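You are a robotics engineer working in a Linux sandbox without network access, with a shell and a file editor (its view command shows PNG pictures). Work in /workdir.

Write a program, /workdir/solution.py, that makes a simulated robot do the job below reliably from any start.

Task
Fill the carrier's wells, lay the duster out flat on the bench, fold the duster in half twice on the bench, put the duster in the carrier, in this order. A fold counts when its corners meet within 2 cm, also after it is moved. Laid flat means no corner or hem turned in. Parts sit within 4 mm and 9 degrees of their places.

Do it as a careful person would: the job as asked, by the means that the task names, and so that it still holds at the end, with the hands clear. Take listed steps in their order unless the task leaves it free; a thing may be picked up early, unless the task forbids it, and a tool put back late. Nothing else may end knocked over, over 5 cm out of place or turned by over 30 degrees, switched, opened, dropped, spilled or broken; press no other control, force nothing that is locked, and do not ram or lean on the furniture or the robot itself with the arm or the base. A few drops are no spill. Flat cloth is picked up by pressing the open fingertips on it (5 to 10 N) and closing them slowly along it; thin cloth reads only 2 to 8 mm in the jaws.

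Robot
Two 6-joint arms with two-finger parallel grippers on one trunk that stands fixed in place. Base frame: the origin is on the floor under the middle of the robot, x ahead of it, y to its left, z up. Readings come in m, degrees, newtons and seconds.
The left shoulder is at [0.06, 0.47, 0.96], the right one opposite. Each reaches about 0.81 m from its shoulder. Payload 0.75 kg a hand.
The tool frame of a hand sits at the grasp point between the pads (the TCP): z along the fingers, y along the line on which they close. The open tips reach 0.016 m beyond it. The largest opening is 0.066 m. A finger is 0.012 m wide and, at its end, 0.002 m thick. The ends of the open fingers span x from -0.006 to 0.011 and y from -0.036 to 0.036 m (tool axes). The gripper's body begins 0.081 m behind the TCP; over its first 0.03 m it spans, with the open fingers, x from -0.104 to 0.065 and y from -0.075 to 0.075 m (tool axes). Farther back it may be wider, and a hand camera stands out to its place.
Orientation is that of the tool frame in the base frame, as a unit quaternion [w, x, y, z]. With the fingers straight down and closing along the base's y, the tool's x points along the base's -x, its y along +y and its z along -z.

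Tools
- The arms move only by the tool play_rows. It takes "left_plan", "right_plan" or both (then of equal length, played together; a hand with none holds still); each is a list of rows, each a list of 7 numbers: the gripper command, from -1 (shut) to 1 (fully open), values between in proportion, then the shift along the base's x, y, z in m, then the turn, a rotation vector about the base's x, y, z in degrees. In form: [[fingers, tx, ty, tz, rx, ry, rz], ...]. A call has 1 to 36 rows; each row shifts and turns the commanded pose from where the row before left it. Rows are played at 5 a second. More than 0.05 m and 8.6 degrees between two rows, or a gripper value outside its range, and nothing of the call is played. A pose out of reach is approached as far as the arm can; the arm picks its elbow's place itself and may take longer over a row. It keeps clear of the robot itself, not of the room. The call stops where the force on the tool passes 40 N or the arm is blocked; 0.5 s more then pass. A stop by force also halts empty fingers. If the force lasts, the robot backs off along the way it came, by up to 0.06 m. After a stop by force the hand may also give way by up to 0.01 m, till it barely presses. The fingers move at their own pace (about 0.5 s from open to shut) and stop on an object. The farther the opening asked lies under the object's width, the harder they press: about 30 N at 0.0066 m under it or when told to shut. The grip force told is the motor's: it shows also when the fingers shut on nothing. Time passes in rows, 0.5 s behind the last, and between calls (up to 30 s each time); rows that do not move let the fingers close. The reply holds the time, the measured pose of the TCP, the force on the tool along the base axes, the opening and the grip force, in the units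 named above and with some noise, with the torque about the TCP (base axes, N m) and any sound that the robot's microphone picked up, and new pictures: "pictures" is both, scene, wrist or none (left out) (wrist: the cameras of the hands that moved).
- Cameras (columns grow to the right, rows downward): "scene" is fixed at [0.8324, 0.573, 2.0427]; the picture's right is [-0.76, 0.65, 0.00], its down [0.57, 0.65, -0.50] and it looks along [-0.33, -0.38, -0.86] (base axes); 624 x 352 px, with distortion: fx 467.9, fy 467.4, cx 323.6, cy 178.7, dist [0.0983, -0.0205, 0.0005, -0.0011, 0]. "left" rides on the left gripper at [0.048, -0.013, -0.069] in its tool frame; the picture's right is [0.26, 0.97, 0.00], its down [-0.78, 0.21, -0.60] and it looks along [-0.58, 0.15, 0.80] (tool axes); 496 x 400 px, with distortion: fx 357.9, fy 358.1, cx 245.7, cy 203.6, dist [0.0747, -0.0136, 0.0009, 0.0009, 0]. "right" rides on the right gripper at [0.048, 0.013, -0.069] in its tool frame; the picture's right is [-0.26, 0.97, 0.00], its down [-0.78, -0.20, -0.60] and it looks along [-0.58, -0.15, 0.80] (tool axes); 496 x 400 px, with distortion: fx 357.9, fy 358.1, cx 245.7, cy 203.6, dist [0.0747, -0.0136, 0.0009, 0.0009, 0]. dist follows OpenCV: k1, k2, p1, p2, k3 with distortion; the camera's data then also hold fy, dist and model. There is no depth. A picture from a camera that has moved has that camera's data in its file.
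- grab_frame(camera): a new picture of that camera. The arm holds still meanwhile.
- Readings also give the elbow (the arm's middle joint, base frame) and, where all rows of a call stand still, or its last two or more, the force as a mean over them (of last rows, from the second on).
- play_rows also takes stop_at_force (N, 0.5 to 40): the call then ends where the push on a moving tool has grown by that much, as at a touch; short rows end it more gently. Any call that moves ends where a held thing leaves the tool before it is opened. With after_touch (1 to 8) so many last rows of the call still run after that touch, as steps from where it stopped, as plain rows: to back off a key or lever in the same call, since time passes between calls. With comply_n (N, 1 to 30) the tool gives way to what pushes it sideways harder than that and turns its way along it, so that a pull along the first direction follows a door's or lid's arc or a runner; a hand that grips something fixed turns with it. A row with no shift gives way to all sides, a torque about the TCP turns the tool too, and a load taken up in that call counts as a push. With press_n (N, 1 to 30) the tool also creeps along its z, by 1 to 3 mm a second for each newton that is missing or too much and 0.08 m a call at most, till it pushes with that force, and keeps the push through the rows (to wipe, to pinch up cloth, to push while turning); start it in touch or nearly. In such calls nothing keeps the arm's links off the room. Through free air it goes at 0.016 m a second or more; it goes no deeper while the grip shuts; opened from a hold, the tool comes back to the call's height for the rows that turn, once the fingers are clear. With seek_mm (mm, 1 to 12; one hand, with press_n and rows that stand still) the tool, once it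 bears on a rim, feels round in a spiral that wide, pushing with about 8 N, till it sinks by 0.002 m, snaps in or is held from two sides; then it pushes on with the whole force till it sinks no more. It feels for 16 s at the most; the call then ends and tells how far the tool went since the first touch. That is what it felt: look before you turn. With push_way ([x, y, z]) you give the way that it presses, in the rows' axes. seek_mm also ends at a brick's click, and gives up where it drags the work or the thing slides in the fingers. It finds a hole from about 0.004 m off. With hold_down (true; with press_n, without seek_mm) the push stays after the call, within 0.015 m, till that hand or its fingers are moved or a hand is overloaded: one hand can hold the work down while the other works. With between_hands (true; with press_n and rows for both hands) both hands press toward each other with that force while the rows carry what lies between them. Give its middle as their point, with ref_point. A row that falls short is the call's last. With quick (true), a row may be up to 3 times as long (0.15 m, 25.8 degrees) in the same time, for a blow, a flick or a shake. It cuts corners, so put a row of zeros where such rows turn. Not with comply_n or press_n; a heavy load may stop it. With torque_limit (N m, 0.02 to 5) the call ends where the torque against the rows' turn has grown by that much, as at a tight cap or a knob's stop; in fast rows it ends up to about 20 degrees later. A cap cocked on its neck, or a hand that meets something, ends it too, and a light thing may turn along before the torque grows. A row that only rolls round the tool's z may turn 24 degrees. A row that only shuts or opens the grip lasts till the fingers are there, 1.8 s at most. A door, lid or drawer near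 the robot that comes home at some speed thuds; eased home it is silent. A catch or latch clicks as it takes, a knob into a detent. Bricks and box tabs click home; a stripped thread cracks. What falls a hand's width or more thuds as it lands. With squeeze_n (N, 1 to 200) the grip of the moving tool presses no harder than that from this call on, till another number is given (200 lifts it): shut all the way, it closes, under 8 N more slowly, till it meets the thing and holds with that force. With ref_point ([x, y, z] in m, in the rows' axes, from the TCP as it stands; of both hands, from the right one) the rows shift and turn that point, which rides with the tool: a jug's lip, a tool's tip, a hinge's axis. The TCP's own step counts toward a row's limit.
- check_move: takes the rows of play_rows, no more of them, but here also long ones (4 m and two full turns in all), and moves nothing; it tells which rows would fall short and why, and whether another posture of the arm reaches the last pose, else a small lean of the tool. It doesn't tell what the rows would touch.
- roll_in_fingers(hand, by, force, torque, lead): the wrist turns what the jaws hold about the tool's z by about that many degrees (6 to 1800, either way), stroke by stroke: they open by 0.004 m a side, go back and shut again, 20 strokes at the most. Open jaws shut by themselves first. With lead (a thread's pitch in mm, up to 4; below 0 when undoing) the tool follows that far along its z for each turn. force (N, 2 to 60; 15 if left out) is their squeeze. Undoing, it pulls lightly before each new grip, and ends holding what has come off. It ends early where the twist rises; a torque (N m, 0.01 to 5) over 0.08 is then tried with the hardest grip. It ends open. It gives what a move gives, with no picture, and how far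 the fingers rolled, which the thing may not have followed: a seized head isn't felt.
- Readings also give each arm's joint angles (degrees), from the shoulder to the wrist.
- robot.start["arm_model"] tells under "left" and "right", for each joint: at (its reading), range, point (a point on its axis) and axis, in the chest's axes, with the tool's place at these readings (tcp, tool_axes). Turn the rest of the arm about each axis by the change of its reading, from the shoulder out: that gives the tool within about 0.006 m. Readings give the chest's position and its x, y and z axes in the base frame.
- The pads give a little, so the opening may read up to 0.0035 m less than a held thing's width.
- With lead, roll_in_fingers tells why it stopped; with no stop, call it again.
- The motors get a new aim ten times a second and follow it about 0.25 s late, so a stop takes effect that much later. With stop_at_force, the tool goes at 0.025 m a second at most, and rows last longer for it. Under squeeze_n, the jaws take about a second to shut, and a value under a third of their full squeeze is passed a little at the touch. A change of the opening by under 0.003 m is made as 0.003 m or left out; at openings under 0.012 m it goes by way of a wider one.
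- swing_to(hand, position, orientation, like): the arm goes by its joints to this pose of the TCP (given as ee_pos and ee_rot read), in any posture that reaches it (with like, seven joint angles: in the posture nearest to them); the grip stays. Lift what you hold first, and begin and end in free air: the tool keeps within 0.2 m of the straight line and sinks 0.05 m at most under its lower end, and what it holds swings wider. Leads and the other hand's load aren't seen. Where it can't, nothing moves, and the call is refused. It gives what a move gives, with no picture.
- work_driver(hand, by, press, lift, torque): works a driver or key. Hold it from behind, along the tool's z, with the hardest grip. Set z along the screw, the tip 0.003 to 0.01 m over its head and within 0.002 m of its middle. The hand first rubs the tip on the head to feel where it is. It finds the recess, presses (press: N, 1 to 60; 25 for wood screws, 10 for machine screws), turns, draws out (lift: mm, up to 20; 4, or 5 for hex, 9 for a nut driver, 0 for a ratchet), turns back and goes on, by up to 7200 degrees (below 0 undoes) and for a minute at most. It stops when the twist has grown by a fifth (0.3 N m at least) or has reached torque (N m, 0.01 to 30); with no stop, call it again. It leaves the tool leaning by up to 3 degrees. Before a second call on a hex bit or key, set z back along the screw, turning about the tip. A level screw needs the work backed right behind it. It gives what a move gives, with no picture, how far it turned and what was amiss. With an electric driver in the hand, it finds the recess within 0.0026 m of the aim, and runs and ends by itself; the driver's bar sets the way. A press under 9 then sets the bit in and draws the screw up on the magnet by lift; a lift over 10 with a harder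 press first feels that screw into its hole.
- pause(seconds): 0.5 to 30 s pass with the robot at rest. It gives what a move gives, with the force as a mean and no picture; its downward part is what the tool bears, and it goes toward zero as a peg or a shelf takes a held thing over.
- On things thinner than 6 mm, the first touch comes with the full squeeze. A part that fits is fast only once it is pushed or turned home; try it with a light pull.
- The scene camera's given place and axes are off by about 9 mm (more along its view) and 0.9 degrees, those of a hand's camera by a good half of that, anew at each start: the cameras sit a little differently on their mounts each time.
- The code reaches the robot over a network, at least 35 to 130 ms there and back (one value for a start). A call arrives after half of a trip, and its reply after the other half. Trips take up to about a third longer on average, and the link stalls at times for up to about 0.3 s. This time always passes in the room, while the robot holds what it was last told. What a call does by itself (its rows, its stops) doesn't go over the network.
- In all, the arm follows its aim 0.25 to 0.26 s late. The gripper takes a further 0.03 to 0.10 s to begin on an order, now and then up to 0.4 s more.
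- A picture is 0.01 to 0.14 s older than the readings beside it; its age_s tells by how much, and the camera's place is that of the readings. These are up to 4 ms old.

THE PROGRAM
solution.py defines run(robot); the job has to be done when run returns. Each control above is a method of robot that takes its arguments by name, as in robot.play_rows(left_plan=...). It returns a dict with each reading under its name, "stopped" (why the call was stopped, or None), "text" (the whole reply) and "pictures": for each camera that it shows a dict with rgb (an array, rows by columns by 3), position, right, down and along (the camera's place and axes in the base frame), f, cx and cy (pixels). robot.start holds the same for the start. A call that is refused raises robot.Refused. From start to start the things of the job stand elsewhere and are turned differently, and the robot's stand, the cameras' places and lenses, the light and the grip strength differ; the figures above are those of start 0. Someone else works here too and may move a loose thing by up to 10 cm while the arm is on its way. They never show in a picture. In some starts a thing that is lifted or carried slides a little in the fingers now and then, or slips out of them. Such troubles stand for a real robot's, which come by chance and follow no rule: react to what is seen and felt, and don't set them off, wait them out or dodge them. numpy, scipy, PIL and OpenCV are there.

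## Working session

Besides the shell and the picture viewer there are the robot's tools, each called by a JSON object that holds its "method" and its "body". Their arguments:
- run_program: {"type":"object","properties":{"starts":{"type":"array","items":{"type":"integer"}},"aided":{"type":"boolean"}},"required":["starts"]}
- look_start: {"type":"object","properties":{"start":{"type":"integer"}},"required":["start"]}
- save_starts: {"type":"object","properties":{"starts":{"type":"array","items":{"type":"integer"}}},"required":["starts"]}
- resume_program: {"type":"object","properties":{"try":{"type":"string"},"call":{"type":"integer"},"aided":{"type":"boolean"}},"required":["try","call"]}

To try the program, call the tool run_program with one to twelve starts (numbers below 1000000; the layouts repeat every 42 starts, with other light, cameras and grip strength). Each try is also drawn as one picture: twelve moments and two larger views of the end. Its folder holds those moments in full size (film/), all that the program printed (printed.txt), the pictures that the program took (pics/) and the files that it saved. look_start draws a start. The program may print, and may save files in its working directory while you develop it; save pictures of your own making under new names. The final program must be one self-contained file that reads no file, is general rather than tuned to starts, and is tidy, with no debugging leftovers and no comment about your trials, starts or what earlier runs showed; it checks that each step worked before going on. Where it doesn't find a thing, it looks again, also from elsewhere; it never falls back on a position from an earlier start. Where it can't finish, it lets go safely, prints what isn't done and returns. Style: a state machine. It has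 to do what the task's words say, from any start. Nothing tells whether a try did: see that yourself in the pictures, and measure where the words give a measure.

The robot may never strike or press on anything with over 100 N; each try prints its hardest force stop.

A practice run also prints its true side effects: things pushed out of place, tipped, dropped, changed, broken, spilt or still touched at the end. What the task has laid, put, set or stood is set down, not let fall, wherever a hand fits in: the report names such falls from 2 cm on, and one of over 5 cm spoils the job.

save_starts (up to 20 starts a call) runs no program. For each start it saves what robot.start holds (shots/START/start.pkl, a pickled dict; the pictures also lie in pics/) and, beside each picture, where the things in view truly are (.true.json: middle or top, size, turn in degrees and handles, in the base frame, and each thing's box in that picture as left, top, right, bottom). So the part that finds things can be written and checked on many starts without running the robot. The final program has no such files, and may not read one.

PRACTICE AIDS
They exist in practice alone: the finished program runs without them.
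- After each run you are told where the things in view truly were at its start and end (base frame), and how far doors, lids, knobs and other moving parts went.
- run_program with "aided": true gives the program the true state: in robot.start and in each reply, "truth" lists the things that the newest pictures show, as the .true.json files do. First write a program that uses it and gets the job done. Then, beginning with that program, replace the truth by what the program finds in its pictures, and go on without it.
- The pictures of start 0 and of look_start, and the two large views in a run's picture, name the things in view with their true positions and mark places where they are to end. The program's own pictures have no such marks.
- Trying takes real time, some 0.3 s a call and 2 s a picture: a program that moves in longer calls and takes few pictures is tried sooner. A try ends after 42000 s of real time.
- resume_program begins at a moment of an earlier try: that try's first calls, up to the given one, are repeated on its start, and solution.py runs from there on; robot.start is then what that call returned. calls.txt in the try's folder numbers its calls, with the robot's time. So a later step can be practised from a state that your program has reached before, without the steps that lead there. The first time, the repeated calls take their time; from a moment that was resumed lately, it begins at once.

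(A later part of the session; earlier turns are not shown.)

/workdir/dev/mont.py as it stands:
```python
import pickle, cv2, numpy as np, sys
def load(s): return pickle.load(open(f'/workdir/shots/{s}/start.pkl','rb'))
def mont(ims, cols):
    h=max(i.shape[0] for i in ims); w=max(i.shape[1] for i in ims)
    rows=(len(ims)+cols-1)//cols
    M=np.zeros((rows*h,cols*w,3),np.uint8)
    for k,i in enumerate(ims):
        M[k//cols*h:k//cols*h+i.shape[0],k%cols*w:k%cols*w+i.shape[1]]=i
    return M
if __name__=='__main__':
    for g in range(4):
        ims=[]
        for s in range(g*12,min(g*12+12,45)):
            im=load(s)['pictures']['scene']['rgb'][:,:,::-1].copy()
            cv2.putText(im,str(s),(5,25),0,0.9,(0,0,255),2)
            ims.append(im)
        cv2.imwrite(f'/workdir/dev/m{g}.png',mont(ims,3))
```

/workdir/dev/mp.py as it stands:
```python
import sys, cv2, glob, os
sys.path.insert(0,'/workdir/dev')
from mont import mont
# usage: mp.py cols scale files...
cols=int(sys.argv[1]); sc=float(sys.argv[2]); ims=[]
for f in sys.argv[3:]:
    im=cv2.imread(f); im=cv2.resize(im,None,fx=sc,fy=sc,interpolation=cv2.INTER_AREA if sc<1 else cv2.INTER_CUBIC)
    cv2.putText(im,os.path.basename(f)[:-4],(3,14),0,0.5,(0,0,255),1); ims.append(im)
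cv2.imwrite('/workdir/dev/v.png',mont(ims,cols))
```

```bash
cd /workdir/dev; cat e_cloth.py
```

```text
from c_parts import *


# ---------------------------------------------------------------- seeing the duster

SIDE = 0.335        # of the square duster


def yellowness(view):
    """Above zero where the picture shows the duster's colour."""
    red, green, blue = np.moveaxis(blur(view.rgb, 0.7), -1, 0)
    hue = np.minimum(green - 0.62 * red, 1.08 * red - green) / (green + 12)
    strength = (green - blue) / (green + 20)
    pale = view.clear & (strength < 0.27) & (hue > 0) & (green > 90)
    bench = np.percentile(strength[pale], 70) if pale.sum() > 500 else 0.17
    return np.minimum(strength - bench - 0.13, 2 * hue)


Tip = collections.namedtuple("Tip", "point inward angle index")


class Outline:
    """The duster from straight above, pieced together from views."""

    def __init__(self, middle, half, step=0.002, height=BENCH + 0.003):
        self.grid, self.height = Grid(middle[:2] - half, middle[:2] + half, step), height
        self.colour = np.full(self.grid.shape, -0.2, np.float32)
        self.creases = np.zeros(self.grid.shape, np.float32)
        self.known = np.zeros(self.grid.shape, bool)
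        self.mask = self.known.copy()
        self.field = np.full(self.grid.shape, -1.0)
        self.rim = np.zeros((0, 3))

    def add(self, view):
        colour, seen = self.grid.unwarp(view, yellowness(view), self.height)
        shade = self.grid.unwarp(view, np.log(blur(view.rgb[..., 0], 1.5) + 10), self.height)[0]
        fresh = seen & ~self.known
        self.colour[fresh], self.known = colour[fresh], self.known | seen
        self.creases[fresh] = np.hypot(*np.gradient(shade, self.grid.step))[fresh]
        patches, count = ndimage.label(ndimage.binary_opening(self.colour > 0))
        if count:
            disc = cv2.getStructuringElement(cv2.MORPH_ELLIPSE, (int(0.018 / self.grid.step) | 1,) * 2)
            largest = np.uint8(patches == np.bincount(patches.ravel())[1:].argmax() + 1)
            self.mask = ndimage.binary_fill_holes(cv2.morphologyEx(largest, cv2.MORPH_CLOSE, disc))
            self.field = ndimage.distance_transform_edt(self.mask) - ndimage.distance_transform_edt(~self.mask)
            contour = max(cv2.findContours(np.uint8(self.mask), cv2.RETR_EXTERNAL, cv2.CHAIN_APPROX_NONE)[0], key=len)
            self.rim = np.c_[self.grid.place(contour[:, 0, ::-1]), np.full(len(contour), BENCH)]
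        return self

    @property
    def area(self):
        return self.mask.sum() * self.grid.step ** 2

    @property
    def middle(self):
        return at_height(self.grid.place(np.argwhere(self.mask).mean(0)), BENCH)

    def read(self, raster, points):
        return sample(raster, self.grid.cells(np.atleast_2d(points))[..., ::-1])

    def depth(self, points):
        """How far inside the outline these points lie."""
        return self.read(self.field, points) * self.grid.step

    def unseen(self):
        """The middle of the longest stretch where the duster runs out of the views, or None."""
        edges, count = ndimage.label(self.mask & ndimage.binary_dilation(~self.known, iterations=2), np.ones((3, 3)))
        if not count:
            return None
        cells = np.argwhere(edges == np.bincount(edges.ravel())[1:].argmax() + 1)
        return at_height(self.grid.place(cells.mean(0)), BENCH)

    def tips(self, reach=0.03):
        """The corners of the outline."""
        if len(self.rim) * self.grid.step < 4 * reach:
            return []
        along = np.r_[0, np.cumsum(length(np.diff(self.rim, axis=0, append=self.rim[:1])))]

        def at(distances):
            return np.stack([np.interp(distances, along[:-1], c, period=along[-1]) for c in self.rim.T], -1)
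        back, ahead = unit(at(along[:-1] - reach) - self.rim), unit(at(along[:-1] + reach) - self.rim)
        angles = np.degrees(np.arccos(np.clip((back * ahead).sum(1), -1, 1)))
        inward = unit(back + ahead)
        window = int(1.5 * reach / self.grid.step) | 1
        hidden = self.read(np.float32(ndimage.binary_dilation(~self.known, iterations=2, border_value=1)), self.rim)
        hidden = ndimage.maximum_filter1d(hidden, window, mode="wrap") > 0
        angles[hidden | (self.depth(self.rim + inward * reach / 3) < 0)] = 180
        angles += np.linspace(0, 1e-3, len(angles))     # breaks ties
        sharpest = ndimage.minimum_filter1d(angles, window, mode="wrap")
        return [Tip(self.rim[i], inward[i], angles[i], i) for i in np.flatnonzero((angles == sharpest) & (angles < 135))]

    def roughness(self, tip):
        """How creased the cloth looks behind a tip."""
        points = np.array([tip.point + distance * way(bearing(tip.inward) + angle)
                           for distance in np.arange(0.012, 0.06, 0.003) for angle in range(-40, 41, 5)])
        points = points[self.depth(points) > 0.007]
        return self.read(self.creases, points).mean() if len(points) else np.inf

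    def bulge(self, first, second):
        """How far the outline between two tips strays from the straight line."""
        rim = np.roll(self.rim, -first.index, 0) - first.point
        offsets, split = abs(rim @ np.cross(UP, unit(second.point - first.point))), second.index - first.index
        return min(offsets[:split].max(), offsets[split:].max())

    def edge(self, point, inward, span=0.04):
        """Where a line through the point enters the duster, or None."""
        line = point + np.arange(-span, span, 0.0005)[:, None] * inward
        inside = np.flatnonzero(self.depth(line) > 0)
        if not len(inside) or inside[0] < 6 or not self.read(np.float32(self.known), line[inside[0] - 6]) > 0.99:
            return None
        return line[inside[0]]

    def corners(self):
        """Where the four sides, taken as straight, meet: near right, far right, far left, near left."""
        corners = np.c_[cv2.boxPoints(cv2.minAreaRect(np.float32(self.rim[:, :2]))), np.full(4, BENCH)]
        corners = corners[np.argsort([bearing(corner - corners.mean(0)) for corner in corners])]
        corners = np.roll(corners, -np.argmax(unit(np.roll(corners, -1, 0) - corners)[:, 0]), 0)
        lines = []
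        for first, second in zip(corners, np.roll(corners, -1, 0)):
            inward = np.cross(UP, unit(second - first))
            fan = np.linspace(first, second, 30)[4:-4, None] + np.arange(-0.005, 0.1, 0.0005)[:, None] * inward
            points = fan[np.arange(len(fan)), (self.depth(fan) > 0).argmax(1)]
            dx, dy, x, y = cv2.fitLine(np.float32(points[:, :2] * 1000), cv2.DIST_HUBER, 3, 1e-2, 1e-3).ravel()
            lines.append(np.array([-dy, dx, (dy * x - dx * y) / 1000]))
        crossings = np.cross(np.roll(lines, 1, 0), lines)
        return np.c_[crossings[:, :2] / crossings[:, 2:], np.full(4, BENCH)]

    def folds(self):
        """0, 1 or 2 where this is the outline of the duster flat, or neatly folded so often; else None."""
        if self.area < SIDE ** 2 / 5:
            return None
        corners = self.corners()
        sides = length(corners - np.roll(corners, -1, 0))
        strays = self.depth(np.linspace(corners, np.roll(corners, -1, 0), 40)[2:-2])
        print('   SHAPE area %.4f sides' % self.area, (sides * 1e3).round(), 'corners', (self.depth(corners) * 1e3).round(), 'strays', (strays.min(0) * 1e3).round(), (strays.max(0) * 1e3).round(), 'at', corners[0, :2])  # DEV
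        if self.depth(corners).min() < -0.012 or abs(strays).max() > 0.011:
            return None
        for folds, shares, most in ((0, (1, 1), 0.012), (1, (0.5, 1), 0.009), (2, (0.5, 0.5), 0.009)):
            excess = sides - SIDE * np.tile(shares, 2)
            if excess.min() > -0.014 and excess.max() < most:
                return folds
        return None


def overhead(arm, point, distance, yaw=0.0):
    """A pose that shows a point from as steeply above as the arm can reach."""
    toward, best = arm.toward(point), None
    for spot, lean in itertools.product((-0.15, -0.3), range(-25, 45, 5)):
        tool = arm.aiming(hand(toward + yaw, lean, toward), point, distance, (0.0, spot))
        steepness = unit(apply(tool, arm.mount[:3, 3]) - point)[2] + 0.1 * spot
        if (best is None or steepness > best[0]) and tool[2, 3] > BENCH + 0.09 and arm.stretch(tool) < 0.95 \
                and arm.reaches(tool):
            best = steepness, tool
    return viewpoint(arm, point, distance) if best is None else best[1]


def survey(rig, arm, expected):
    """Look until the whole outline of the duster has been seen. Returns None if it is not there."""
    outline, aim = Outline(expected, 0.55), expected
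    for sway in (0, 0, 0, 15, -15, 0):
        rig.move({arm: [clear_of_bench(arm), overhead(arm, aim, 0.46, sway)]}, speed=0.3, grips={arm: 1})
        outline.add(rig.look(arm))
        if outline.area < 0.002:
            return None
        edge = outline.unseen()
        if edge is None:
            break
        aim = edge + 0.04 * unit(edge - outline.middle)
    return outline


def close_look(rig, arm, point):
    """The outline round a point, from just above it."""
    rig.move({arm: [clear_of_bench(arm), overhead(arm, point, 0.24)]}, speed=0.25, grips={arm: 1})
    return Outline(point, 0.09, 0.001).add(rig.look(arm))


def find_duster(rig, carrier, expected):
    """The duster's outline: looked for where it is expected, then from the scene camera, then along the bench."""
    park(rig, rig.right)
    outline = None if expected is None else survey(rig, rig.left, expected)
    if outline is None:
        park(rig, rig.left)
        rough = Outline(carrier[:3, 3], 0.9, 0.004).add(rig.look_scene())
        spots = [rough.middle] if rough.area > 0.005 else []
        for spot in spots + list(apply(carrier, [(0.05, 0.4, 0), (0.05, 0.1, 0), (0.3, 0.4, 0), (0.05, 0.65, 0)])):
            outline = outline or survey(rig, rig.left, spot)
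    if outline is None:
        raise Setback("the duster is not found")
    return outline


# ---------------------------------------------------------------- taking hold of the duster

DOWN = [0, 0, -1]
GAPE, BITE = 0.036, 0.028       # opening for pinching a hem, and how far the inner fingertip stands inside it
ONE_LAYER, TWO_LAYERS = 0.0008, 0.0023      # least openings of fingers that hold so much cloth

Hold = collections.namedtuple("Hold", "tool hem")       # where it was taken; the hem's bearing from the hand's yaw


def yaw_of(arm):
    """The hand's yaw, were it stood upright."""
    axis = np.cross(arm.tool[:3, 2], -UP)
    return bearing(turn(unit(axis) * np.arccos(-arm.tool[2, 2])) @ arm.tool[:3, 1]) - 90


def easiest(arm, tools, suits=lambda tool: True):
    """The first pose well within reach, else the least stretched one within reach at all, else None."""
    for tool in sorted(tools, key=lambda tool: max(arm.stretch(tool), 0.93)):
        if arm.stretch(tool) < 0.965 and suits(tool) and arm.reaches(tool):
            return tool
    return None


def has_room(tool, opening, solids):
    """Whether a hand with its fingertips on the bench keeps clear of the robot's stand and of the solids."""
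    return tool[0, 3] > 0.245 and clearance(apply(shifted(tool, UP * 0.01), hand_points(opening)), solids) > 0.002


def aloft(arm, point, yaw, *slant):
    """A pose with the fingertips at a point in the air, leaning as far as the reach needs, or None."""
    axis, most = np.cross(way(arm.toward(point)), UP), 43 + 400 * np.clip(point[2] - BENCH - 0.02, 0, 0.1)
    rotations = [turn(axis * np.radians(lean)) @ hand(yaw, *slant) for lean in (*np.arange(0, most, 2.5), -10, -20, -30)]
    return easiest(arm, [holding(rotation, point) for rotation in rotations if rotation[2, 2] < -np.cos(np.radians(most))])


def clear_of_bench(arm, height=0.12):
    raised = aloft(arm, at_height(arm.tip, BENCH + height), yaw_of(arm)) if arm.tip[2] < BENCH + height else arm.tool
    return backed(arm.tool, height) if raised is None else raised


def hand_solid(tool):
    """The gripper's body as an obstacle for the other hand."""
    return tool @ pose(position=(-0.02, 0, -0.25)), np.array([0.085, 0.075, 0.11]), 0.015


def over_hem(arm, point, inward, solids, freedom=30):
    """A pose with one fingertip on the cloth and the other on the bench beside the hem, or None."""
    toward, tools = arm.toward(point), []
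    for change, lean in itertools.product(sorted(range(-freedom, freedom + 1, 10), key=abs), (*range(0, 46, 5), -15)):
        closing = way(bearing(inward) + change)
        rotation = turn(np.cross(closing, UP) * np.radians(4)) @ hand(toward + wrap(bearing(closing) + 90 - toward, 180), lean)
        tools.append(holding(rotation, point + (BITE - GAPE / 2) * closing))
    return easiest(arm, tools, lambda tool: has_room(tool, GAPE, solids))


def over_corner(arm, tip, other, solids):
    """A pose for pinching a tip by the hem that runs toward another point, with the ways into and along it."""
    side = np.sign(np.cross(tip.inward, other - tip.point)[2]) or 1.0
    along = way(bearing(tip.inward) + side * min(tip.angle, 100) / 2)
    inward = side * np.cross(along, UP)
    return over_hem(arm, tip.point + 0.018 * along, inward, solids), inward, along


def press_on(rig, arm, tool, opening, force):
    """Bring the open fingertips down to a pose and press them on what lies there."""
    if tool is None:
        raise Setback("a place on the duster is out of reach")
    rig.move({arm: [shifted(tool, UP * 0.08), shifted(tool, UP * 0.045)]}, grips={arm: order(opening)}, squeeze_n=200)
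    rig.move({arm: shifted(tool, UP * 0.025)}, speed=0.08)
    rig.move({arm: shifted(tool, UP * 0.009)}, speed=0.06)
    if length(gap(arm.tool, shifted(tool, UP * 0.009))[3:]) > 0.012:
        raise Setback("the hand did not get to the duster")
    rig.play({arm: [None] * 6}, press_n=force, push_way=DOWN)


def pinch(rig, arm, tool, inward, least=ONE_LAYER, opening=GAPE):
    """Gather the cloth between the pressed fingertips, toward the inner one, and lift it a little; or let it be."""
    press_on(rig, arm, tool, opening, 7)
    closing = unit(at_height(tool[:3, 1], 0)) * np.sign(tool[:3, 1] @ inward)
    widths = np.r_[np.arange(opening - 0.005, 0.006, -0.005), 0, 0]
    steps = -np.diff(np.r_[opening + 0.006, np.maximum(widths, 0.004)]) / 2
    rows = [[float(order(width)), *map(float, step * closing), 0, 0, 0] for width, step in zip(widths, steps)]
    rig.take(rig.robot.play_rows(**{arm.side + "_plan": rows}, press_n=7, push_way=DOWN))
    arm.grip = -1.0
    if rig.reply["stopped"]:
        rig.set_grip(arm, 0)
    rig.move({arm: shifted(arm.tool, UP * 0.025)}, speed=0.08)
    note(rig, 'PINCH', arm)  # DEV
    if arm.width >= least + 0.0003:
        return True
    rig.move({arm: shifted(tool, UP * 0.012)}, speed=0.08)
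    release(rig, {arm: None}, -0.025 * closing)
    return False


def take_corner(rig, holds, arm, tip, other, solids):
    """Look at a tip closely and pinch it by the hem that runs toward another point."""
    for _ in range(3):
        outline = close_look(rig, arm, tip.point + 0.02 * tip.inward)
        near = [seen for seen in outline.tips() if length(seen.point - tip.point) < 0.05]
        if not near:
            draw(rig, outline, 'lost')  # DEV
            raise Setback("the duster's corner is no longer where it was seen")
        tip = min(near, key=lambda seen: length(seen.point - tip.point) + seen.angle / 2000)
        tool, inward, along = over_corner(arm, tip, other, solids)
        draw(rig, outline, 'tip', [] if tool is None else apply(tool, [TIP + [0, s * GAPE / 2, 0] for s in (1, -1)]))  # DEV
        if pinch(rig, arm, tool, inward):
            holds[arm] = Hold(arm.tool, wrap(bearing(along) - yaw_of(arm)))
            return
    raise Setback("the fingers got no hold of the duster")


def carry(rig, goals, speed=0.2):
    """Take the hands that hold the duster through their poses, and make sure that it came along."""
    if any(tool is None for tools in goals.values() for tool in tools):
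        raise Setback("a place is out of reach")
    widths = {arm: arm.width for arm in goals}
    rig.move(goals, speed)
    for arm, tools in goals.items():
        note(rig, 'carried', arm, tools[-1])  # DEV
        if arm.width < ONE_LAYER <= widths[arm]:
            raise Setback("the duster slipped out of the fingers")
        if length(gap(arm.tool, tools[-1])[3:]) > 0.04:
            raise Setback("a hand that carries the duster was held up")


def release(rig, holds, outward=np.zeros(3), opening=0.036):
    """Open the fingers that hold the cloth, stroke its hem outward with them and lift them off."""
    rig.play({arm: [None] * 3 for arm in holds}, dict.fromkeys(holds, order(opening)))
    ends = {arm: aloft(arm, arm.tip + outward, yaw_of(arm)) for arm in holds}
    rig.move({arm: arm.tool if end is None else end for arm, end in ends.items()}, speed=0.08)
    rig.move({arm: clear_of_bench(arm) for arm in holds}, grips=dict.fromkeys(holds, 1.0))
    holds.clear()


# ---------------------------------------------------------------- laying the duster out

HAND_OVER = np.array([0.04, 0.27, 0.0])     # a spot beside the carrier that both hands reach


def lane(carrier, least_x, least_y):
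    """A frame for the work left of the carrier, its origin where the duster's near right corner is to lie."""
    frame = holding(spin(min(bearing(carrier[:3, 0]), 0.0)), apply(carrier, (0.21, 0.225, 0)), np.array([SIDE, 0, 0]))
    return shifted(frame, frame[:3, :2] @ np.maximum([least_x, least_y] - frame[:2, 3], 0))


def choose_tips(rig, outline, carrier, marks, solids):
    """The tips most like the ends of one hem, for the right hand and the left, and which to pull into reach first."""
    def doubt(tip):
        return (abs(tip.angle - 88) / 15 + min(outline.roughness(tip), 40) / 12
                + sum(weight for point, weight in marks if length(tip.point - point) < 0.055))

    def taking(arm, tip, other, *more):
        return over_corner(arm, tip, other.point, solids + list(more))[0]

    tips = [tip for tip in outline.tips() if apply(inverse(carrier), tip.point)[0] > -0.142]
    doubts, choices = [doubt(tip) for tip in tips], []
    for (first, one), (second, two) in itertools.permutations(zip(tips, doubts), 2):
        across = second.point - first.point
        cost = (one + two + 40 * outline.bulge(first, second) + 0.5 * (1 - unit(across)[1])
                + max(3 * (SIDE - length(across)), 40 * (length(across) - SIDE - 0.01)))
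        right = taking(rig.right, first, second)
        if right is not None and across[1] > 0.08 and taking(rig.left, second, first, hand_solid(right)) is not None:
            choices.append((cost, first, second, None))
        elif length(first.point - apply(carrier, HAND_OVER)) > 0.07 and taking(rig.left, first, second) is not None:
            choices.append((cost + 1.0, first, second, first))
        elif right is not None and taking(rig.left, second, first) is not None:
            choices.append((cost + 1.0, first, second, second))
    for c in sorted(choices, key=lambda choice: choice[0])[:3]: print('   CHOICE %.1f: %d %d pull %s' % (c[0], c[1].angle, c[2].angle, c[3] and int(c[3].angle)))  # DEV
    return min(choices, key=lambda choice: choice[0], default=(np.inf, None, None, None))


def pull_corner(rig, holds, tip, other, goal, hem, solids):
    """Pull a tip low over the bench to a goal, and leave its hem pointing along a bearing."""
    arm = rig.left
    take_corner(rig, holds, arm, tip, other, solids)
    points = at_height(goal + 0.3 * (arm.tip - goal), BENCH + 0.03), at_height(goal, BENCH + 0.011)
    carry(rig, {arm: [aloft(arm, point, hem - holds[arm].hem) for point in points]})
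    release(rig, holds, 0.025 * way(hem - 90 * np.sign(np.cross(tip.inward, other - tip.point)[2])))


def fetch(rig, holds, outline, goal, solids):
    """Take the duster by a bunch from its middle, wherever it lies, and trail it out round a goal."""
    spots = outline.grid.points(BENCH)[::5, ::5][outline.mask[::5, ::5]]
    for spot, arm in itertools.product(spots[np.argsort(-outline.depth(spots))], rig.arms):
        tool = aloft(arm, spot, arm.toward(spot))
        if tool is not None and has_room(tool, OPENING, solids):
            break
    else:
        raise Setback("the duster is out of reach")
    park(rig, rig.other(arm))
    if not pinch(rig, arm, tool, np.zeros(3), opening=OPENING):
        raise Setback("the fingers got no hold of the duster")
    holds[arm] = Hold(arm.tool, 0.0)
    carry(rig, {arm: [clear_of_bench(arm, 0.25)]})
    trail_out(rig, holds, arm, goal)


def trail_out(rig, holds, arm, goal):
    """Lay the duster that hangs from one hand down round a goal."""
    ahead = way(rig.right.toward(goal))
    points = [goal + distance * ahead + UP * height for distance, height in ((0.03, 0.34), (0.02, 0.16), (-0.08, 0.025))]
    carry(rig, {arm: [aloft(arm, point, yaw_of(arm)) for point in points]})
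    release(rig, holds)


def carry_hem(rig, holds, frame, span, legs, speed=0.2):
    """Both hands carry a hem along the frame through (x, height) legs."""
    goals, apart = {}, np.clip(400 * (0.26 - span), 0, 35)      # on a short hem the hands lean away from each other
    for arm, y, side in ((rig.right, 0.016, 1), (rig.left, 0.016 + span, -1)):
        along = bearing(side * frame[:3, 1])
        goals[arm] = [aloft(arm, apply(frame, (x, y, z)), along - holds[arm].hem, apart, along) for x, z in legs]
    carry(rig, goals, speed)


def tauten(rig, span):
    """Draw the left hand away, to a hem's length or until the cloth between the hands is taut. Returns their distance."""
    left, right = rig.left, rig.right
    away, pulls = unit(at_height(left.tip - right.tip, 0)), []
    while span < SIDE - 0.058 and len(pulls) < 20:
        before = length(left.tip - right.tip)
        carry(rig, {left: [shifted(left.tool, away * 0.012)]}, speed=0.08)
        pulls.append((right.force - left.force) @ away / 2)
        span = length(left.tip - right.tip)
        print('   SPAN %.3f gain %.3f pull %.1f' % (span, span - before, pulls[-1]))  # DEV
        if span - before < 0.006 or pulls[-1] - pulls[0] > 2.5:
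            return span - 0.008
    return span


def hang_up(rig, holds, frame, carrier, first, second, solids):
    """Take the duster by two tips and let it hang taut before the bench's edge. Returns the hands' distance."""
    park(rig, rig.left)
    take_corner(rig, holds, rig.right, first, second.point, solids)
    take_corner(rig, holds, rig.left, second, first.point, solids + [hand_solid(rig.right.tool)])
    span = min(length(rig.left.tip - rig.right.tip) - 0.003, SIDE - 0.04)
    carry(rig, {arm: [backed(arm.tool, 0.08)] for arm in holds})
    carry_hem(rig, holds, frame, span, [(0.07, 0.37)])
    span = tauten(rig, span)
    before = apply(inverse(frame) @ carrier, [(-0.185, 0.25, 0), (-0.185, 0.55, 0)])[:, 0].min()
    carry_hem(rig, holds, frame, span, [(before, 0.37), (before, 0.28)])
    return span


def lay_flat(rig, holds, frame, span, solids):
    """Draw the hanging duster over the bench's edge and on along the bench until it lies."""
    arm, yaw = rig.right, bearing(frame[:3, 0]) + 90 - holds[rig.right].hem
    ends = itertools.product(np.arange(0.33, 0.2, -0.005), np.arange(0.015, 0.066, 0.005))
    for reach, height in sorted(ends, key=lambda end: end[1] - 0.8 * end[0] + 3 * max(0.0, 0.315 - end[0])):
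        last = aloft(arm, apply(frame, (reach, 0.016, height)), yaw)
        if last is not None and arm.stretch(last) < 0.96 and clearance(apply(last, hand_points(GAPE)), solids) > 0.003:
            break
    print('   release at %.3f %.3f' % (reach, height))  # DEV
    carry_hem(rig, holds, frame, span, [(0.045, 0.26), (0.155, 0.19), (0.25, 0.09), (reach, height)])
    release(rig, holds, 0.035 * frame[:3, 0])


# ---------------------------------------------------------------- folding the duster

def lower_hem(rig, arm, expected, inward):
    """How far inward of its expected place the hem that lies on the bench is seen, from the hand above it."""
    outline = Outline(expected, 0.09, 0.001).add(rig.look(arm))
    points = [outline.edge(expected + offset * np.cross(UP, inward), inward) for offset in np.arange(-0.05, 0.051, 0.004)]
    offsets = [(point - expected) @ inward for point in points if point is not None]
    draw(rig, outline, 'hem', [expected] + [p for p in points if p is not None]); print('   HEM', arm.side, len(offsets), np.median(offsets) if offsets else None)  # DEV
    return np.median(offsets) if len(offsets) > 2 else None


def fold_hanging(rig, holds, frame, span):
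    """Lay the hanging duster's lower half on the bench and bring the held hem back onto the other."""
    carry_hem(rig, holds, frame, span, [(0.02, 0.27), (0.13, 0.22), (0.225, 0.16)])
    carry_hem(rig, holds, frame, span, [(0.2, 0.135), (0.13, 0.115), (0.065, 0.07)], speed=0.12)
    hem = lower_hem(rig, rig.right, apply(frame, (0, 0.07, 0)), frame[:3, 0])
    if hem is None:
        raise Setback("the duster's lower hem is not seen")
    carry_hem(rig, holds, frame, span, [(hem + 0.04, 0.045), (hem + 0.014, 0.018)], speed=0.06)
    release(rig, holds, -0.03 * frame[:3, 0])


def fold_strip(rig, holds, corners, solids):
    """With the left hand, draw the strip toward the carrier and bring its right end onto its left end."""
    arm = rig.left
    right, left = (near + 0.42 * (far - near) for near, far in (corners[[0, 1]], corners[[3, 2]]))
    along = unit(left - right)
    right = close_look(rig, arm, right).edge(right, along)
    if right is None:
        raise Setback("the strip's end is no longer where it was seen")
    if not pinch(rig, arm, over_hem(arm, right, along, solids, 0), along, TWO_LAYERS):
        raise Setback("the fingers did not get both layers")
    holds[arm], yaw, whole = Hold(arm.tool, 0.0), yaw_of(arm), length(left - right)

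    def poses(end, legs):
        return [holding(hand(yaw, -lean, bearing(along)), end - distance * along + UP * height) for distance, height, lean in legs]

    pull = np.clip((left[1] + right[1]) / 2 - 0.105, 0.0, 0.2)
    carry(rig, {arm: poses(left, [(whole - 0.01, 0.05, 0), (whole + pull - 0.025, 0.07, 15)])}, speed=0.1)
    left = left - pull * along
    carry(rig, {arm: poses(left, [(whole - 0.05, 0.07, 35), (whole - 0.09, 0.08, 50), (whole - 0.17, 0.08, 45),
                                  (0.08, 0.064, 35), (0.045, 0.05, 30)])}, speed=0.1)
    hem = lower_hem(rig, arm, left, -along)
    if hem is None:
        raise Setback("the strip's other end is not seen")
    left = left - hem * along
    carry(rig, {arm: poses(left, [(0.008, 0.018, 30)])}, speed=0.05)
    rig.set_grip(arm, 0.02)
    holds.clear()
    rig.move({arm: poses(left, [(-0.02, 0.04, 30), (-0.02, 0.1, 10)])}, speed=0.08)


def smooth_corner(rig, arm, corner, inward):
    """Stroke a corner outward, just over the cloth, and pat it down."""
    start, end = (aloft(arm, corner + inset * inward + UP * 0.008, arm.toward(corner)) for inset in (0.05, 0.012))
    if start is not None and end is not None and end[0, 3] > 0.245:
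        rig.move({arm: [clear_of_bench(arm), shifted(start, UP * 0.1), shifted(start, UP * 0.03)]}, grips={arm: order(0.014)})
        if not rig.move({arm: [start, end]}, speed=0.06):
            rig.play({arm: [None] * 6}, press_n=4, push_way=DOWN)
        rig.move({arm: backed(arm.tool, 0.05)})


# ---------------------------------------------------------------- putting the duster away

def lower_finger(rotation, opening):
    """The outside of the lower fingertip of a leaning hand, in the tool frame."""
    return TIP - np.array([0, np.sign(rotation[2, 1]) * (opening / 2 + 0.002), 0])


def take_packet(rig, holds, corners):
    """Slide the right hand's lower finger under the folded duster's crease and shut the upper one on it."""
    arm, opening = rig.right, 0.04
    inward = np.cross(UP, unit(corners[1] - corners[0]))
    crease = close_look(rig, arm, corners[:2].mean(0)).edge(corners[:2].mean(0), inward)
    if crease is None:
        raise Setback("the folded duster is no longer where it was seen")

    def at(rotation, inset, height, width=opening):
        return holding(rotation, crease + inset * inward + UP * height, lower_finger(rotation, width))

    tool = easiest(arm, [at(hand(bearing(inward) + change - 90, lean, bearing(inward) + change), 0.016, 0)
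                         for change, lean in ((0, 48), (-10, 48), (-20, 48), (-20, 52))])
    if tool is None:
        raise Setback("the folded duster is out of reach")
    rotation = tool[:3, :3]
    press_on(rig, arm, at(rotation, -0.015, 0), opening, 3)
    height = apply(arm.tool, lower_finger(rotation, opening))[2] - BENCH
    rig.move({arm: at(rotation, 0.016, height)}, speed=0.04)
    widths = np.r_[np.arange(opening - 0.007, 0.006, -0.007), 0, 0]
    rig.play({arm: [at(rotation, 0.016, height + 0.001, max(width, 0.006)) for width in widths]}, {arm: order(widths)})
    holds[arm] = Hold(arm.tool, wrap(bearing(inward) - yaw_of(arm)))
    note(rig, 'PACKET', arm)  # DEV
    rig.move({arm: shifted(arm.tool, UP * 0.02 - 0.01 * inward)}, speed=0.06)
    note(rig, 'PACKET', arm)  # DEV
    if arm.width < 0.003:
        raise Setback("the fingers did not get all layers")


def stow_packet(rig, holds, carrier):
    """Draw the folded duster, crease first and low, over the carrier's wall and lay it in the compartment."""
    arm, behind = rig.right, bearing(carrier[:3, 1])

    def poses(legs):
        return [aloft(arm, apply(carrier, (0, COMPARTMENT[1] + y, z)), behind - hem, lean, behind) for y, z, lean in legs]

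    hem = holds[arm].hem
    carry(rig, {arm: [shifted(arm.tool, UP * 0.02 - 0.03 * carrier[:3, 1])]}, speed=0.08)
    carry(rig, {arm: poses([(0.17, 0.09, 48), (0.0, 0.09, 40)])}, speed=0.08)
    carry(rig, {arm: poses([(-0.022, 0.06, 25), (-0.047, 0.035, 12), (-0.052, 0.018, 10)])}, speed=0.06)
    rig.set_grip(arm, 0.03)
    holds.clear()
    rig.move({arm: poses([(-0.062, 0.15, 5)])}, speed=0.08)
```

```bash
cd /workdir/dev; cat g_job.py; cat devjob.py; cat devutil.py; cat shown.sh
```

```text
from e_cloth import *


# ---------------------------------------------------------------- the state machine

class Job:
    """Each state is a method that does one step, checks it and returns the next state."""

    patience = 24       # visits to one state

    def __init__(self, robot):
        self.rig = Rig(robot)
        self.calibration = Calibration(self.rig)
        self.parts = make_parts()
        self.waiting = list(self.parts)
        self.held = self.goals = None       # the carried part in the tool frame, and where it may go
        self.outline = self.expected = None     # the duster as last seen, and where to look for it next
        self.folds = None       # as last seen, since it lay flat; None: it has to be laid out
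        self.holds = {}         # the hands that hold it
        self.marks = []         # places where a tip is less (or more) likely to be worth taking
        self.setbacks = collections.Counter()

    @property
    def carrier(self):
        return self.calibration.carrier

    def run(self, state):
        visits = collections.Counter()
        while state is not None and visits[state] < self.patience:
            visits[state] += 1
            try:
                state = state()
            except Setback as setback:
                print(f"{state.__name__}: {setback}")
                state = self.recover(state)

    def recover(self, state):
        let_go(self.rig)
        if self.holds:
            self.put_duster_down()
        self.setbacks[state] += 1
        if self.setbacks[state] > 5:
            return None
        return self.find_parts if self.waiting else self.inspect_duster

    def get_ready(self):
        rig = self.rig
        park(rig, rig.left, rig.right)
        guess = guess_carrier(rig)
        for arm, angles in ((rig.right, RIGHT_ANGLES), (rig.left, LEFT_ANGLES)):
            calibrate_fingers(rig, self.calibration, arm)
            calibrate_arm(rig, self.calibration, arm, guess, angles)
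            park(rig, arm)
        return self.find_parts

    # -------- the wells

    def solids(self, part, margin=0.0):
        return carrier_solids(self.carrier) + [solid(other, margin if other in self.waiting else margin / 2)
                                               for other in self.parts if other is not part and other.frame is not None]

    def find_parts(self):
        """Look over the bench round the carrier until every loose part has been seen."""
        scores = dict.fromkeys(self.waiting, SURE)
        spots = [part.middle for part in self.waiting[:1] if part.frame is not None] + list(apply(self.carrier, [
            (0.2, 0.11, 0.03), (0.2, 0.0, 0.03), (0.2, -0.11, 0.03), (0.04, 0.07, 0), (0.02, -0.11, 0), (0.2, 0.22, 0),
            (0.3, 0.1, 0), (0.3, -0.1, 0), (0.2, -0.24, 0), (0.0, -0.25, 0), (-0.06, 0.07, 0), (0.02, 0.26, 0)]))
        for number, spot in enumerate(spots):
            view, maps = look_down(self.rig, self.rig.right, spot, 0.34, -0.7 * self.rig.right.toward(spot))
            for part in self.waiting:
                if scores[part] < 0.68:
                    scores[part] = part.find(view, maps, scores[part], part.handled or number > 2)
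            if min(scores.values()) > (0.55 if number < 5 else SURE):
                break
        for part in self.waiting:
            if scores[part] == SURE:
                part.frame = None
        self.waiting.sort(key=lambda part: part.frame is None)
        return self.take_part

    def take_part(self):
        rig, arm, part = self.rig, self.rig.right, self.waiting[0]
        if part.frame is None:
            raise Setback(f"the {part.name} is not found")
        view, maps = look_down(rig, arm, part.middle, 0.21, -0.5 * arm.toward(part.middle))
        score = part.find(view, maps, SURE)
        if score == SURE:
            raise Setback(f"the {part.name} is no longer where it was seen")
        well, part.handled = well_frame(self.carrier, part.name), True
        if length(apply(part.frame, UP * part.height) - apply(well, UP * part.height)) < 0.008:
            return self.check_part
        print(part.name, 'score %.2f' % score, part.frame[:3, 3], part.frame[:3, 2], part.fallen)  # DEV
        hold, self.goals = plan_move(arm, part, self.carrier, self.solids(part, 0.003))
        if hold is None:
            self.waiting.append(self.waiting.pop(0))
            raise Setback(f"there is no room to take the {part.name}")
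        grasp(rig, arm, part, hold)
        self.held = in_fingers(rig, arm, part, inverse(hold))
        return self.place_part

    def place_part(self):
        """Stand the part in its well or, where the grip does not allow that, in the compartment to take it anew."""
        rig, arm, part = self.rig, self.rig.right, self.waiting[0]
        aside = apply(self.carrier, COMPARTMENT)
        for goals in (self.goals, standing_aside(self.carrier, True), [part.frame]):
            _, goal = cheapest(arm, part, goals, inverse(self.held), SPARE / 2, self.solids(part))
            if goal is not None:
                way_ = plan_carry(arm, part, self.held, goal @ inverse(self.held), self.solids(part, 0.012), aside)
                for leg in (way_[0], way_[1:], shifted(goal @ inverse(self.held), UP * 0.038)):
                    rig.move({arm: leg}, speed=0.1)
                    still_held(arm, part)
                self.held = in_fingers(rig, arm, part, self.held)
                if set_down(rig, arm, part, self.held, goal):
                    part.frame, part.fallen = goal, bool(goal[2, 2] < 0.5)
                    return self.check_part if length(gap(goal, well_frame(self.carrier, part.name))[3:]) < 0.005 else self.take_part
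        raise Setback(f"the {part.name} cannot be set down")

    def check_part(self):
        part = self.waiting[0]
        spot = 0.6 * part.middle + 0.4 * apply(self.carrier, WELLS_MIDDLE)
        for yaw in (0, 30):
            view, maps = look_down(self.rig, self.rig.right, spot, 0.26, yaw - 0.7 * self.rig.right.toward(spot))
            follow_carrier(self.calibration, view)
            if seated(part, view, maps, well_frame(self.carrier, part.name)):
                self.waiting.pop(0)
                return self.take_part if self.waiting else self.inspect_duster
        raise Setback(f"the {part.name} is not seen in its well")

    # -------- the duster

    def put_duster_down(self):
        """The hands that may still hold the duster lay it down: where it was taken if that is near, else in the open."""
        rig, holds = self.rig, self.holds
        if all(arm.tip[2] < BENCH + 0.15 for arm in holds):
            tools = {arm: hold.tool if length(gap(arm.tool, hold.tool)[3:]) < 0.12 else arm.tool for arm, hold in holds.items()}
            rig.move({arm: shifted(tool, UP * (0.012 - clearance(apply(tool, hand_points(GAPE)), self.solids(None))))
                      for arm, tool in tools.items()}, speed=0.1)
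            release(rig, holds)
        elif len(holds) == 1:
            trail_out(rig, holds, next(iter(holds)), apply(self.carrier, HAND_OVER + (0.04, 0.08, 0)))
        else:
            lay_flat(rig, holds, lane(self.carrier, 0.25, -0.05), min(length(rig.left.tip - rig.right.tip), 0.3), self.solids(None))

    def inspect_duster(self):
        """See how the duster lies, and go on with the step that it is ready for."""
        self.outline = find_duster(self.rig, self.carrier, self.expected)
        self.expected, folds = self.outline.middle, self.outline.folds()
        draw(self.rig, self.outline, str(folds))  # DEV
        self.folds = folds if not folds or self.folds is not None and folds <= self.folds + 1 else None
        checkpoint(self)  # DEV
        return {None: self.open_duster, 0: self.fold_first, 1: self.fold_second, 2: self.stow_duster}[self.folds]

    def open_duster(self):
        rig, carrier, solids = self.rig, self.carrier, self.solids(None)
        cost, first, second, pulled = choose_tips(rig, self.outline, carrier, self.marks, solids)
        spot = apply(carrier, HAND_OVER)
        if cost > 11:
            self.expected = spot + (0.04, 0.08, 0)
            fetch(rig, self.holds, self.outline, self.expected, solids)
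            self.marks = []
            return self.inspect_duster
        self.marks += [(first.point, 0.7), (second.point, 0.7)]
        if pulled is first:
            pull_corner(rig, self.holds, first, second.point, spot, rig.right.toward(spot), solids)
            self.expected, self.marks = (self.expected + spot) / 2, [(spot, -1.5)]
        elif pulled is second:
            pull_corner(rig, self.holds, second, first.point, first.point + 0.28 * way(70), -110, solids)
            self.marks = [(first.point + 0.28 * way(70), -1.5)]
        else:
            frame = lane(carrier, 0.25, -0.05)
            span = hang_up(rig, self.holds, frame, carrier, first, second, solids)
            lay_flat(rig, self.holds, frame, span, solids)
            self.expected = apply(frame, (SIDE / 2, SIDE / 2, 0))
            self.marks = [(apply(frame, (SIDE, y, 0)), 1.5) for y in (0.01, span + 0.02)]
        return self.inspect_duster

    def fold_first(self):
        frame, tips = lane(self.carrier, 0.28, 0.01), self.outline.tips()
        near = [min(tips, key=lambda tip: length(tip.point - corner)) for corner in self.outline.corners()[[0, 3]]]
        span = hang_up(self.rig, self.holds, frame, self.carrier, *near, self.solids(None))
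        self.expected = apply(frame, (SIDE / 4, SIDE / 2, 0))
        fold_hanging(self.rig, self.holds, frame, span)
        return self.inspect_duster

    def fold_second(self):
        fold_strip(self.rig, self.holds, self.outline.corners(), self.solids(None))
        return self.inspect_duster

    def stow_duster(self):
        rig = self.rig
        park(rig, rig.left)
        follow_carrier(self.calibration, look_down(rig, rig.right, apply(self.carrier, WELLS_MIDDLE), 0.3)[0])
        take_packet(rig, self.holds, self.outline.corners())
        stow_packet(rig, self.holds, self.carrier)
        o = survey(rig, rig.right, apply(self.carrier, COMPARTMENT)); draw(rig, o, 'in%s' % o.folds()); print('IN', (apply(inverse(self.carrier), o.corners()) - COMPARTMENT)[:, :2].ravel())  # DEV
        return None
from devutil import *
from g_job import *
hook_outline(Outline)
START=os.getcwd().split('start')[-1]
def resumed(name,robot):
    job=Job.__new__(Job); got=load(name,robot)
    if isinstance(got[1],dict): job.rig=got[0]; job.__dict__.update(got[1])
    else:
        job.rig,job.calibration=got[:2]; job.parts=make_parts(); job.waiting=[]
        for p in job.parts: p.frame=well_frame(job.carrier,p.name); p.fallen=False; p.handled=True
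    for k,v in DEFAULTS().items(): job.__dict__.setdefault(k,v)
    job.setbacks=collections.Counter(); numbered(job.rig.robot); return job
def DEFAULTS(): return dict(holds={},folds=None,outline=None,expected=None,marks=[],held=None,goals=None)
def keep(job,name): save(name+'_'+START,job.rig,{k:v for k,v in job.__dict__.items() if k not in('rig','setbacks')})
Arm.balance=np.ones(3,np.float32)
def shot(rig,arm,name): cv2.imwrite('g%s.png'%name,np.uint8(np.clip(rig.look(arm).rgb[...,::-1],0,255)))
def tilt(T,axis,deg): return holding(turn(axis*np.radians(deg))@T[:3,:3],apply(T,TIP))
def variant():
    k=int(open('/workdir/ck/variant').read()); open('/workdir/ck/variant','w').write(str(k+1)); return k
def tcorners(rig):
    return np.array(truth_of(rig.robot.grab_frame(camera='scene'))['duster']['own_corners'])

def checkpoint(job):
    rig=job.rig; rob=rig.robot; rep=rig.reply; rig.robot=None; rig.reply={k:v for k,v in rep.items() if k!='pictures'}
    d={k:v for k,v in job.__dict__.items() if k not in('rig','setbacks')}; job.calibration.sightings=[]
    os.makedirs('ck',exist_ok=True); pickle.dump((rig,d),__import__('gzip').open('ck/%d.pkl.gz'%rob.n,'wb',1)); rig.robot=rob; rig.reply=rep
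    print('STATE folds',job.folds,'t=%.0f'%rep['time'])
builtins.checkpoint=checkpoint
def again(run,call,robot):
    """the job as it was after an inspection; returns it and its next state"""
    job=Job.__new__(Job); job.rig,d=pickle.load(__import__('gzip').open('/workdir/runs/%s/ck/%d.pkl.gz'%(run,call))); job.__dict__.update(d)
    for k,v in DEFAULTS().items(): job.__dict__.setdefault(k,v)
    job.rig.robot=Proxy(robot,call); job.setbacks=collections.Counter(); numbered(job.rig.robot)
    return job,{None:job.open_duster,0:job.fold_first,1:job.fold_second,2:job.stow_duster}[job.folds]
import sys, pickle, time, os, copy
from a_core import *
np.set_printoptions(precision=4,suppress=True,linewidth=200)
def quiet():
    sys.stdout=open('log.txt','w',buffering=1)
def truth_of(reply):
    return {t['name']:t for t in reply.get('truth',[])}
def pack(view):
    v=copy.copy(view); v.rgb=view.rgb.astype(np.uint8); return v
def unpack(v):
    v.rgb=v.rgb.astype(np.float32); return v
class Proxy:
    """counts calls; logs them"""
    def __init__(self,robot,n=0):
        self._r=robot; self.n=n; self.start=robot.start; self.Refused=robot.Refused; self.last=None; self.verbose=False
    def __getattr__(self,name):
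        if name.startswith('_'): raise AttributeError(name)
        f=getattr(self._r,name)
        def g(**k):
            self.n+=1
            r=f(**k); self.last=r
            if self.verbose or r.get('stopped'): print('   STOP',str(r.get('stopped'))[11:90])
            if 'out of reach' in r.get('text',''): print('   #%d'%self.n,[l for l in r['text'].split('\n') if 'out of reach' in l])
            return r
        return g
def save(name,rig,*more):
    rob=rig.robot; rig.robot=None; rep=rig.reply; rig.reply={k:v for k,v in rep.items() if k!='pictures'}
    os.makedirs('/workdir/ck',exist_ok=True)
    pickle.dump((rob.n,os.path.basename(os.getcwd()),rig,more),open('/workdir/ck/%s.pkl'%name,'wb'))
    rig.robot=rob; rig.reply=rep
    print('CHECKPOINT',name,'try',os.path.basename(os.getcwd()),'call',rob.n,file=sys.__stdout__); print('CHECKPOINT',name,rob.n)
def load(name,robot):
    n,_,rig,more=pickle.load(open('/workdir/ck/%s.pkl'%name,'rb'))
    rig.robot=Proxy(robot,n)
    return (rig,)+more
def duster(rig,say=''):
    r=rig.robot.grab_frame(camera='scene'); d=truth_of(r).get('duster')
    if d: print(say,'#%d'%rig.robot.n,'open',d['lies_open'],'top',d['top_z'],'own',d['own_corners'],{k:v for k,v in d.items() if k not in('name','centre','corners','top_z','own_corners','lies_open','box')})
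    return d

_look=Rig.look
def look(self,arm):
    v=_look(self,arm); os.makedirs('views',exist_ok=True); w=copy.copy(v); w.rgb=cv2.imencode('.png',np.uint8(np.clip(v.rgb,0,255)))[1]; w.clear=np.packbits(v.clear)
    w.width=arm.width; w.truth=truth_of(self.reply)
    pickle.dump(w,open('views/%03d_%s.pkl'%(self.robot.n,arm.side[0]),'wb')); return v
Rig.look=look
def getview(f):
    v=pickle.load(open(f,'rb')); v.rgb=cv2.imdecode(v.rgb,1).astype(np.float32); v.clear=np.unpackbits(v.clear).reshape(v.rgb.shape[:2])>0; return v
import builtins
_print=builtins.print
def numbered(proxy):
    builtins.print=lambda *a,**k:_print('%3d'%proxy.n,*a,**k)

def note(rig,say,arm,goal=None):
    T=arm.tool
    print('  ',say,arm.side[0],'t=%.0f'%rig.reply['time'],'tip',arm.tip.round(3),'lean %.0f'%np.degrees(np.arccos(-T[2,2])),'str %.2f'%arm.stretch(T),'F',arm.force,'w %.1f'%(arm.width*1e3),'' if goal is None else 'miss %s'%(gap(T,goal)[3:]*1e3).round(),(rig.reply['stopped'] or '')[:60])
def true_duster(rig):
    d=truth_of(rig.reply).get('duster')
    return (np.array(d['own_corners']),d) if d else (None,None)
def draw(rig,o,name,marks=(),size=None):
    big=o.grid.shape[0]>300; size=size or (480 if big else 300)
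    im=np.ascontiguousarray(o.rgb[...,::-1]); lo=np.zeros(2)
    if big and o.area>0:
        m=o.grid.cells(o.middle).astype(int); h=int(0.24/o.grid.step); lo=np.maximum(m-h,0); im=im[lo[0]:lo[0]+2*h,lo[1]:lo[1]+2*h]
    k=size/im.shape[0]; im=cv2.resize(im,None,fx=k,fy=k,interpolation=cv2.INTER_CUBIC)
    im=np.ascontiguousarray(im[::-1,::-1]); H=np.array(im.shape[:2])
    P=lambda p:tuple(int(v) for v in (H-(o.grid.cells(p)-lo+0.5)*k)[::-1])
    for t in o.tips(): cv2.line(im,P(t.point),P(t.point+t.inward*0.012),(255,0,0),1); cv2.putText(im,'%d/%.0f'%(t.angle,min(o.roughness(t),99)),P(t.point-t.inward*0.012),0,0.4,(255,0,0),1)
    c,d=true_duster(rig)
    if c is not None:
        for i,q in enumerate(c): cv2.circle(im,P(q),3,(0,0,255),1); cv2.putText(im,str(i),P(q-0.004),0,0.4,(0,0,255),1)
        if big: print('   TRUE open',d['lies_open'],'top',d['top_z'],'pairs(01 12 23 30 02 13)',np.round([length(c[i]-c[j])*1e3 for i,j in ((0,1),(1,2),(2,3),(3,0),(0,2),(1,3))]),'z',((c[:,2]-BENCH)*1e3).round())
    for q in marks: cv2.drawMarker(im,P(q),(0,160,0),0,8)

    cv2.imwrite('%s_%04d_%s.png'%('top' if big else 'near',rig.robot.n,name),im)
    if big:
        os.makedirs('outl',exist_ok=True); pickle.dump((o.grid.low,o.grid.step,np.float16(o.colour),np.float16(o.creases),np.packbits(o.known),c,d),__import__('gzip').open('outl/%04d_%s.pkl.gz'%(rig.robot.n,name),'wb',1))
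builtins.note=note; builtins.draw=draw
def hook_outline(Outline):
    _add=Outline.add
    def add(self,view):
        f,seen=self.grid.unwarp(view,view.rgb,self.height)
        if not hasattr(self,'rgb'): self.rgb=np.zeros(self.grid.shape+(3,),np.uint8)
        m=seen&~self.known; self.rgb[m]=np.clip(f[m],0,255)
        return _add(self,view)
    Outline.add=add
#!/bin/bash
# usage: shown.sh n cols scale globs...   (the n newest runs)
cd /workdir; n=$1; c=$2; s=$3; shift 3; f=""
for d in $(ls -dtr runs/*_start* | tail -$n); do echo "== $d"; cut -c1-${W:-200} $d/log.txt | grep -E "${P:-.}" | tail -${N:-40}
for g in "$@"; do case $g in last:*) IFS=: read _ k p <<<"$g"; f="$f $(ls $d/pics/*$p.png 2>/dev/null | tail -$k)";; first:*) IFS=: read _ j k p <<<"$g"; f="$f $(ls $d/pics/*$p.png 2>/dev/null | tail -n +$j | head -$k)";; *) f="$f $(ls $d/$g 2>/dev/null)";; esac; done; done
if [ -n "${f// /}" ]; then python3 dev/mp.py $c $s $f; else python3 -c "import cv2,numpy as np; cv2.imwrite('/workdir/dev/v.png',np.zeros((8,8,3),np.uint8))"; fi
```

```bash
cd /workdir; cat solution.py; echo ----; cat dev/x_modes.py | head -70; echo ----; cut -c1-200 runs/079_start13/log.txt | head -40; echo ---; grep -E "PINCH|down" runs/075_start13/log.txt | cut -c1-170 | head -20
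```

```text
import sys; sys.path.insert(0,'/workdir/dev')
from devjob import *
def run(robot):
    quiet(); job=resumed('cyc3_13',robot); job.folds=0; job.patience=3; Job.open_duster=lambda s:None; job.run(job.fold_first)
----
from devjob import *
import e_cloth
def take_mode(rig,arm,tip,other,modes):
    for k,(mode,d,e) in enumerate(modes):
        o=close_look(rig,arm,tip.point+0.02*tip.inward)
        near=[t for t in o.tips() if length(t.point-tip.point)<0.05]
        if not near: raise Setback('tip lost')
        tip=min(near,key=lambda t:length(t.point-tip.point)+t.angle/2000); p,u=tip.point,tip.inward
        s=np.sign(np.cross(u,other-p)[2]); b=way(bearing(u)+s*min(tip.angle,100)/2); a=way(bearing(b)-s*90); inw=np.zeros(3)
        if mode=='A': w=e; T=astride(arm,p+d*u,bearing(u)+90)
        if mode=='C': w=d+0.008; inw=a; T=astride(arm,p+e*b+(d-w/2)*a,bearing(a),15)
        if mode=='D': w=d+0.008; inw=u; T=astride(arm,p+(d-w/2)*u,bearing(u),15)
        if T is None: print('unreachable',mode); continue
        if mode!='A': T=tilt(T,np.cross(inw,UP),4)
        draw(rig,o,'%s%d'%(mode,d*1e3),apply(T,[TIP+[0,w/2,0],TIP-[0,w/2,0]]),size=200)
        pinch(rig,arm,T,w,inw); hold=Hold(arm.tip,wrap(bearing(u if mode!='C' else a+b)-yaw_of(arm)))
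        rig.move({arm:shifted(arm.tool,UP*0.03)},speed=0.08); c=tcorners(rig); i=np.argmin(length(c-arm.tip))
        print('RESULT',arm.side[0],mode,d,e,'corner',i,'angle %.0f'%tip.angle,'w %.1f'%(arm.width*1e3),'abz',(np.array([a,b,UP])@(c[i]-arm.tip)*1e3).round())
        if arm.width>0.0009: return hold,mode
    raise Setback('no hold')
def hem2(rig,holds,kinds,frame,span,legs,y0,speed=0.2):
    h=bearing(frame[:3,0])
    carry(rig,holds,{arm:[(apply(frame,(x,y0+y,z)),h+side*(45 if kinds[arm]=='C' else an)) for x,z,an in legs] for arm,y,side in ((rig.right,0,1),(rig.left,span,-1))},speed)
def cycle(job,modes,tag):
    rig=job.rig; L,R=rig.left,rig.right; F=lane(job.carrier,0.265); o=job.outline; holds=job.holds; kinds={}
    T=o.tips(); q=o.corners(); a,b=[min(T,key=lambda t:length(t.point-q[i])+t.angle/2000) for i in (0,3)]
    park(rig,L)
    holds[R],kinds[R]=take_mode(rig,R,a,b.point,modes); holds[L],kinds[L]=take_mode(rig,L,b,a.point,modes)
    carry(rig,holds,{arm:[(arm.tip+UP*0.1,yaw_of(arm)+h.inward)] for arm,h in holds.items()})
    hem2(rig,holds,kinds,F,0.23,[(0.08,0.37,90)],0.02); span=tauten(rig,holds)
    hem2(rig,holds,kinds,F,span,[(-0.065,0.36,110),(-0.065,0.27,110)],0.02)
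    hem2(rig,holds,kinds,F,span,[(0.045,0.26,125),(0.155,0.19,125),(0.245,0.09,125),(0.315,0.02,125)],0.02)
    release(rig,holds); park(rig,R)
    o=job.outline=survey(rig,L,apply(F,(SIDE/2,SIDE/2,0))); q=o.corners(); draw(rig,o,tag,q)
    print('RESULT laid span %.3f area %.4f'%(span,o.area),(length(q-np.roll(q,1,0))*1e3).round(),(o.depth(q)*1e3).round(),(apply(inverse(F),q)[:,:2].ravel()*1e3).round())
e_cloth.ONE_LAYER=0.0008
----
407    PINCH r t=671 tip [ 0.297 -0.051  0.764] lean 4 str 0.78 F [ 1.6  0.7 -3.8] w 2.4  
415    STOP row 2 (left hand): the held thing left the tool; the commanded pose is now the 
416    PINCH l t=684 tip [0.291 0.233 0.765] lean 4 str 0.53 F [ 0.59 -0.74  0.37] w 0.0  slipped
428    STOP row 2 (left hand): the held thing left the tool; the commanded pose is now the 
429    PINCH l t=705 tip [0.298 0.228 0.765] lean 4 str 0.55 F [ 0.5  -0.55  0.87] w 0.0  slipped
441    PINCH l t=724 tip [0.295 0.226 0.763] lean 4 str 0.55 F [-0.4 -0.6 -3.3] w 0.8  
445 fold_first: the fingers got no hold of the duster
456    SHAPE area 0.1090 sides [320. 335. 337. 329.] corners [-9. -3. -4. -7.] strays [-3. -1. -4. -7.] [5. 4. 3. 4.] at [ 0.2736 -0.0848]
456    TRUE open 0.99 top 0.754 pairs(01 12 23 30 02 13) [327. 319. 333. 335. 471. 458.] z [1. 1. 1. 1.]
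456 STATE folds None t=748
---
```

```bash
cd /workdir; ls runs/079_start13/*.png; python3 dev/mp.py 4 1.0 runs/079_start13/near_*tip.png
```

```text
runs/079_start13/film.png
runs/079_start13/near_0401_tip.png
runs/079_start13/near_0409_tip.png
runs/079_start13/near_0422_tip.png
runs/079_start13/near_0435_tip.png
runs/079_start13/top_0456_None.png
```

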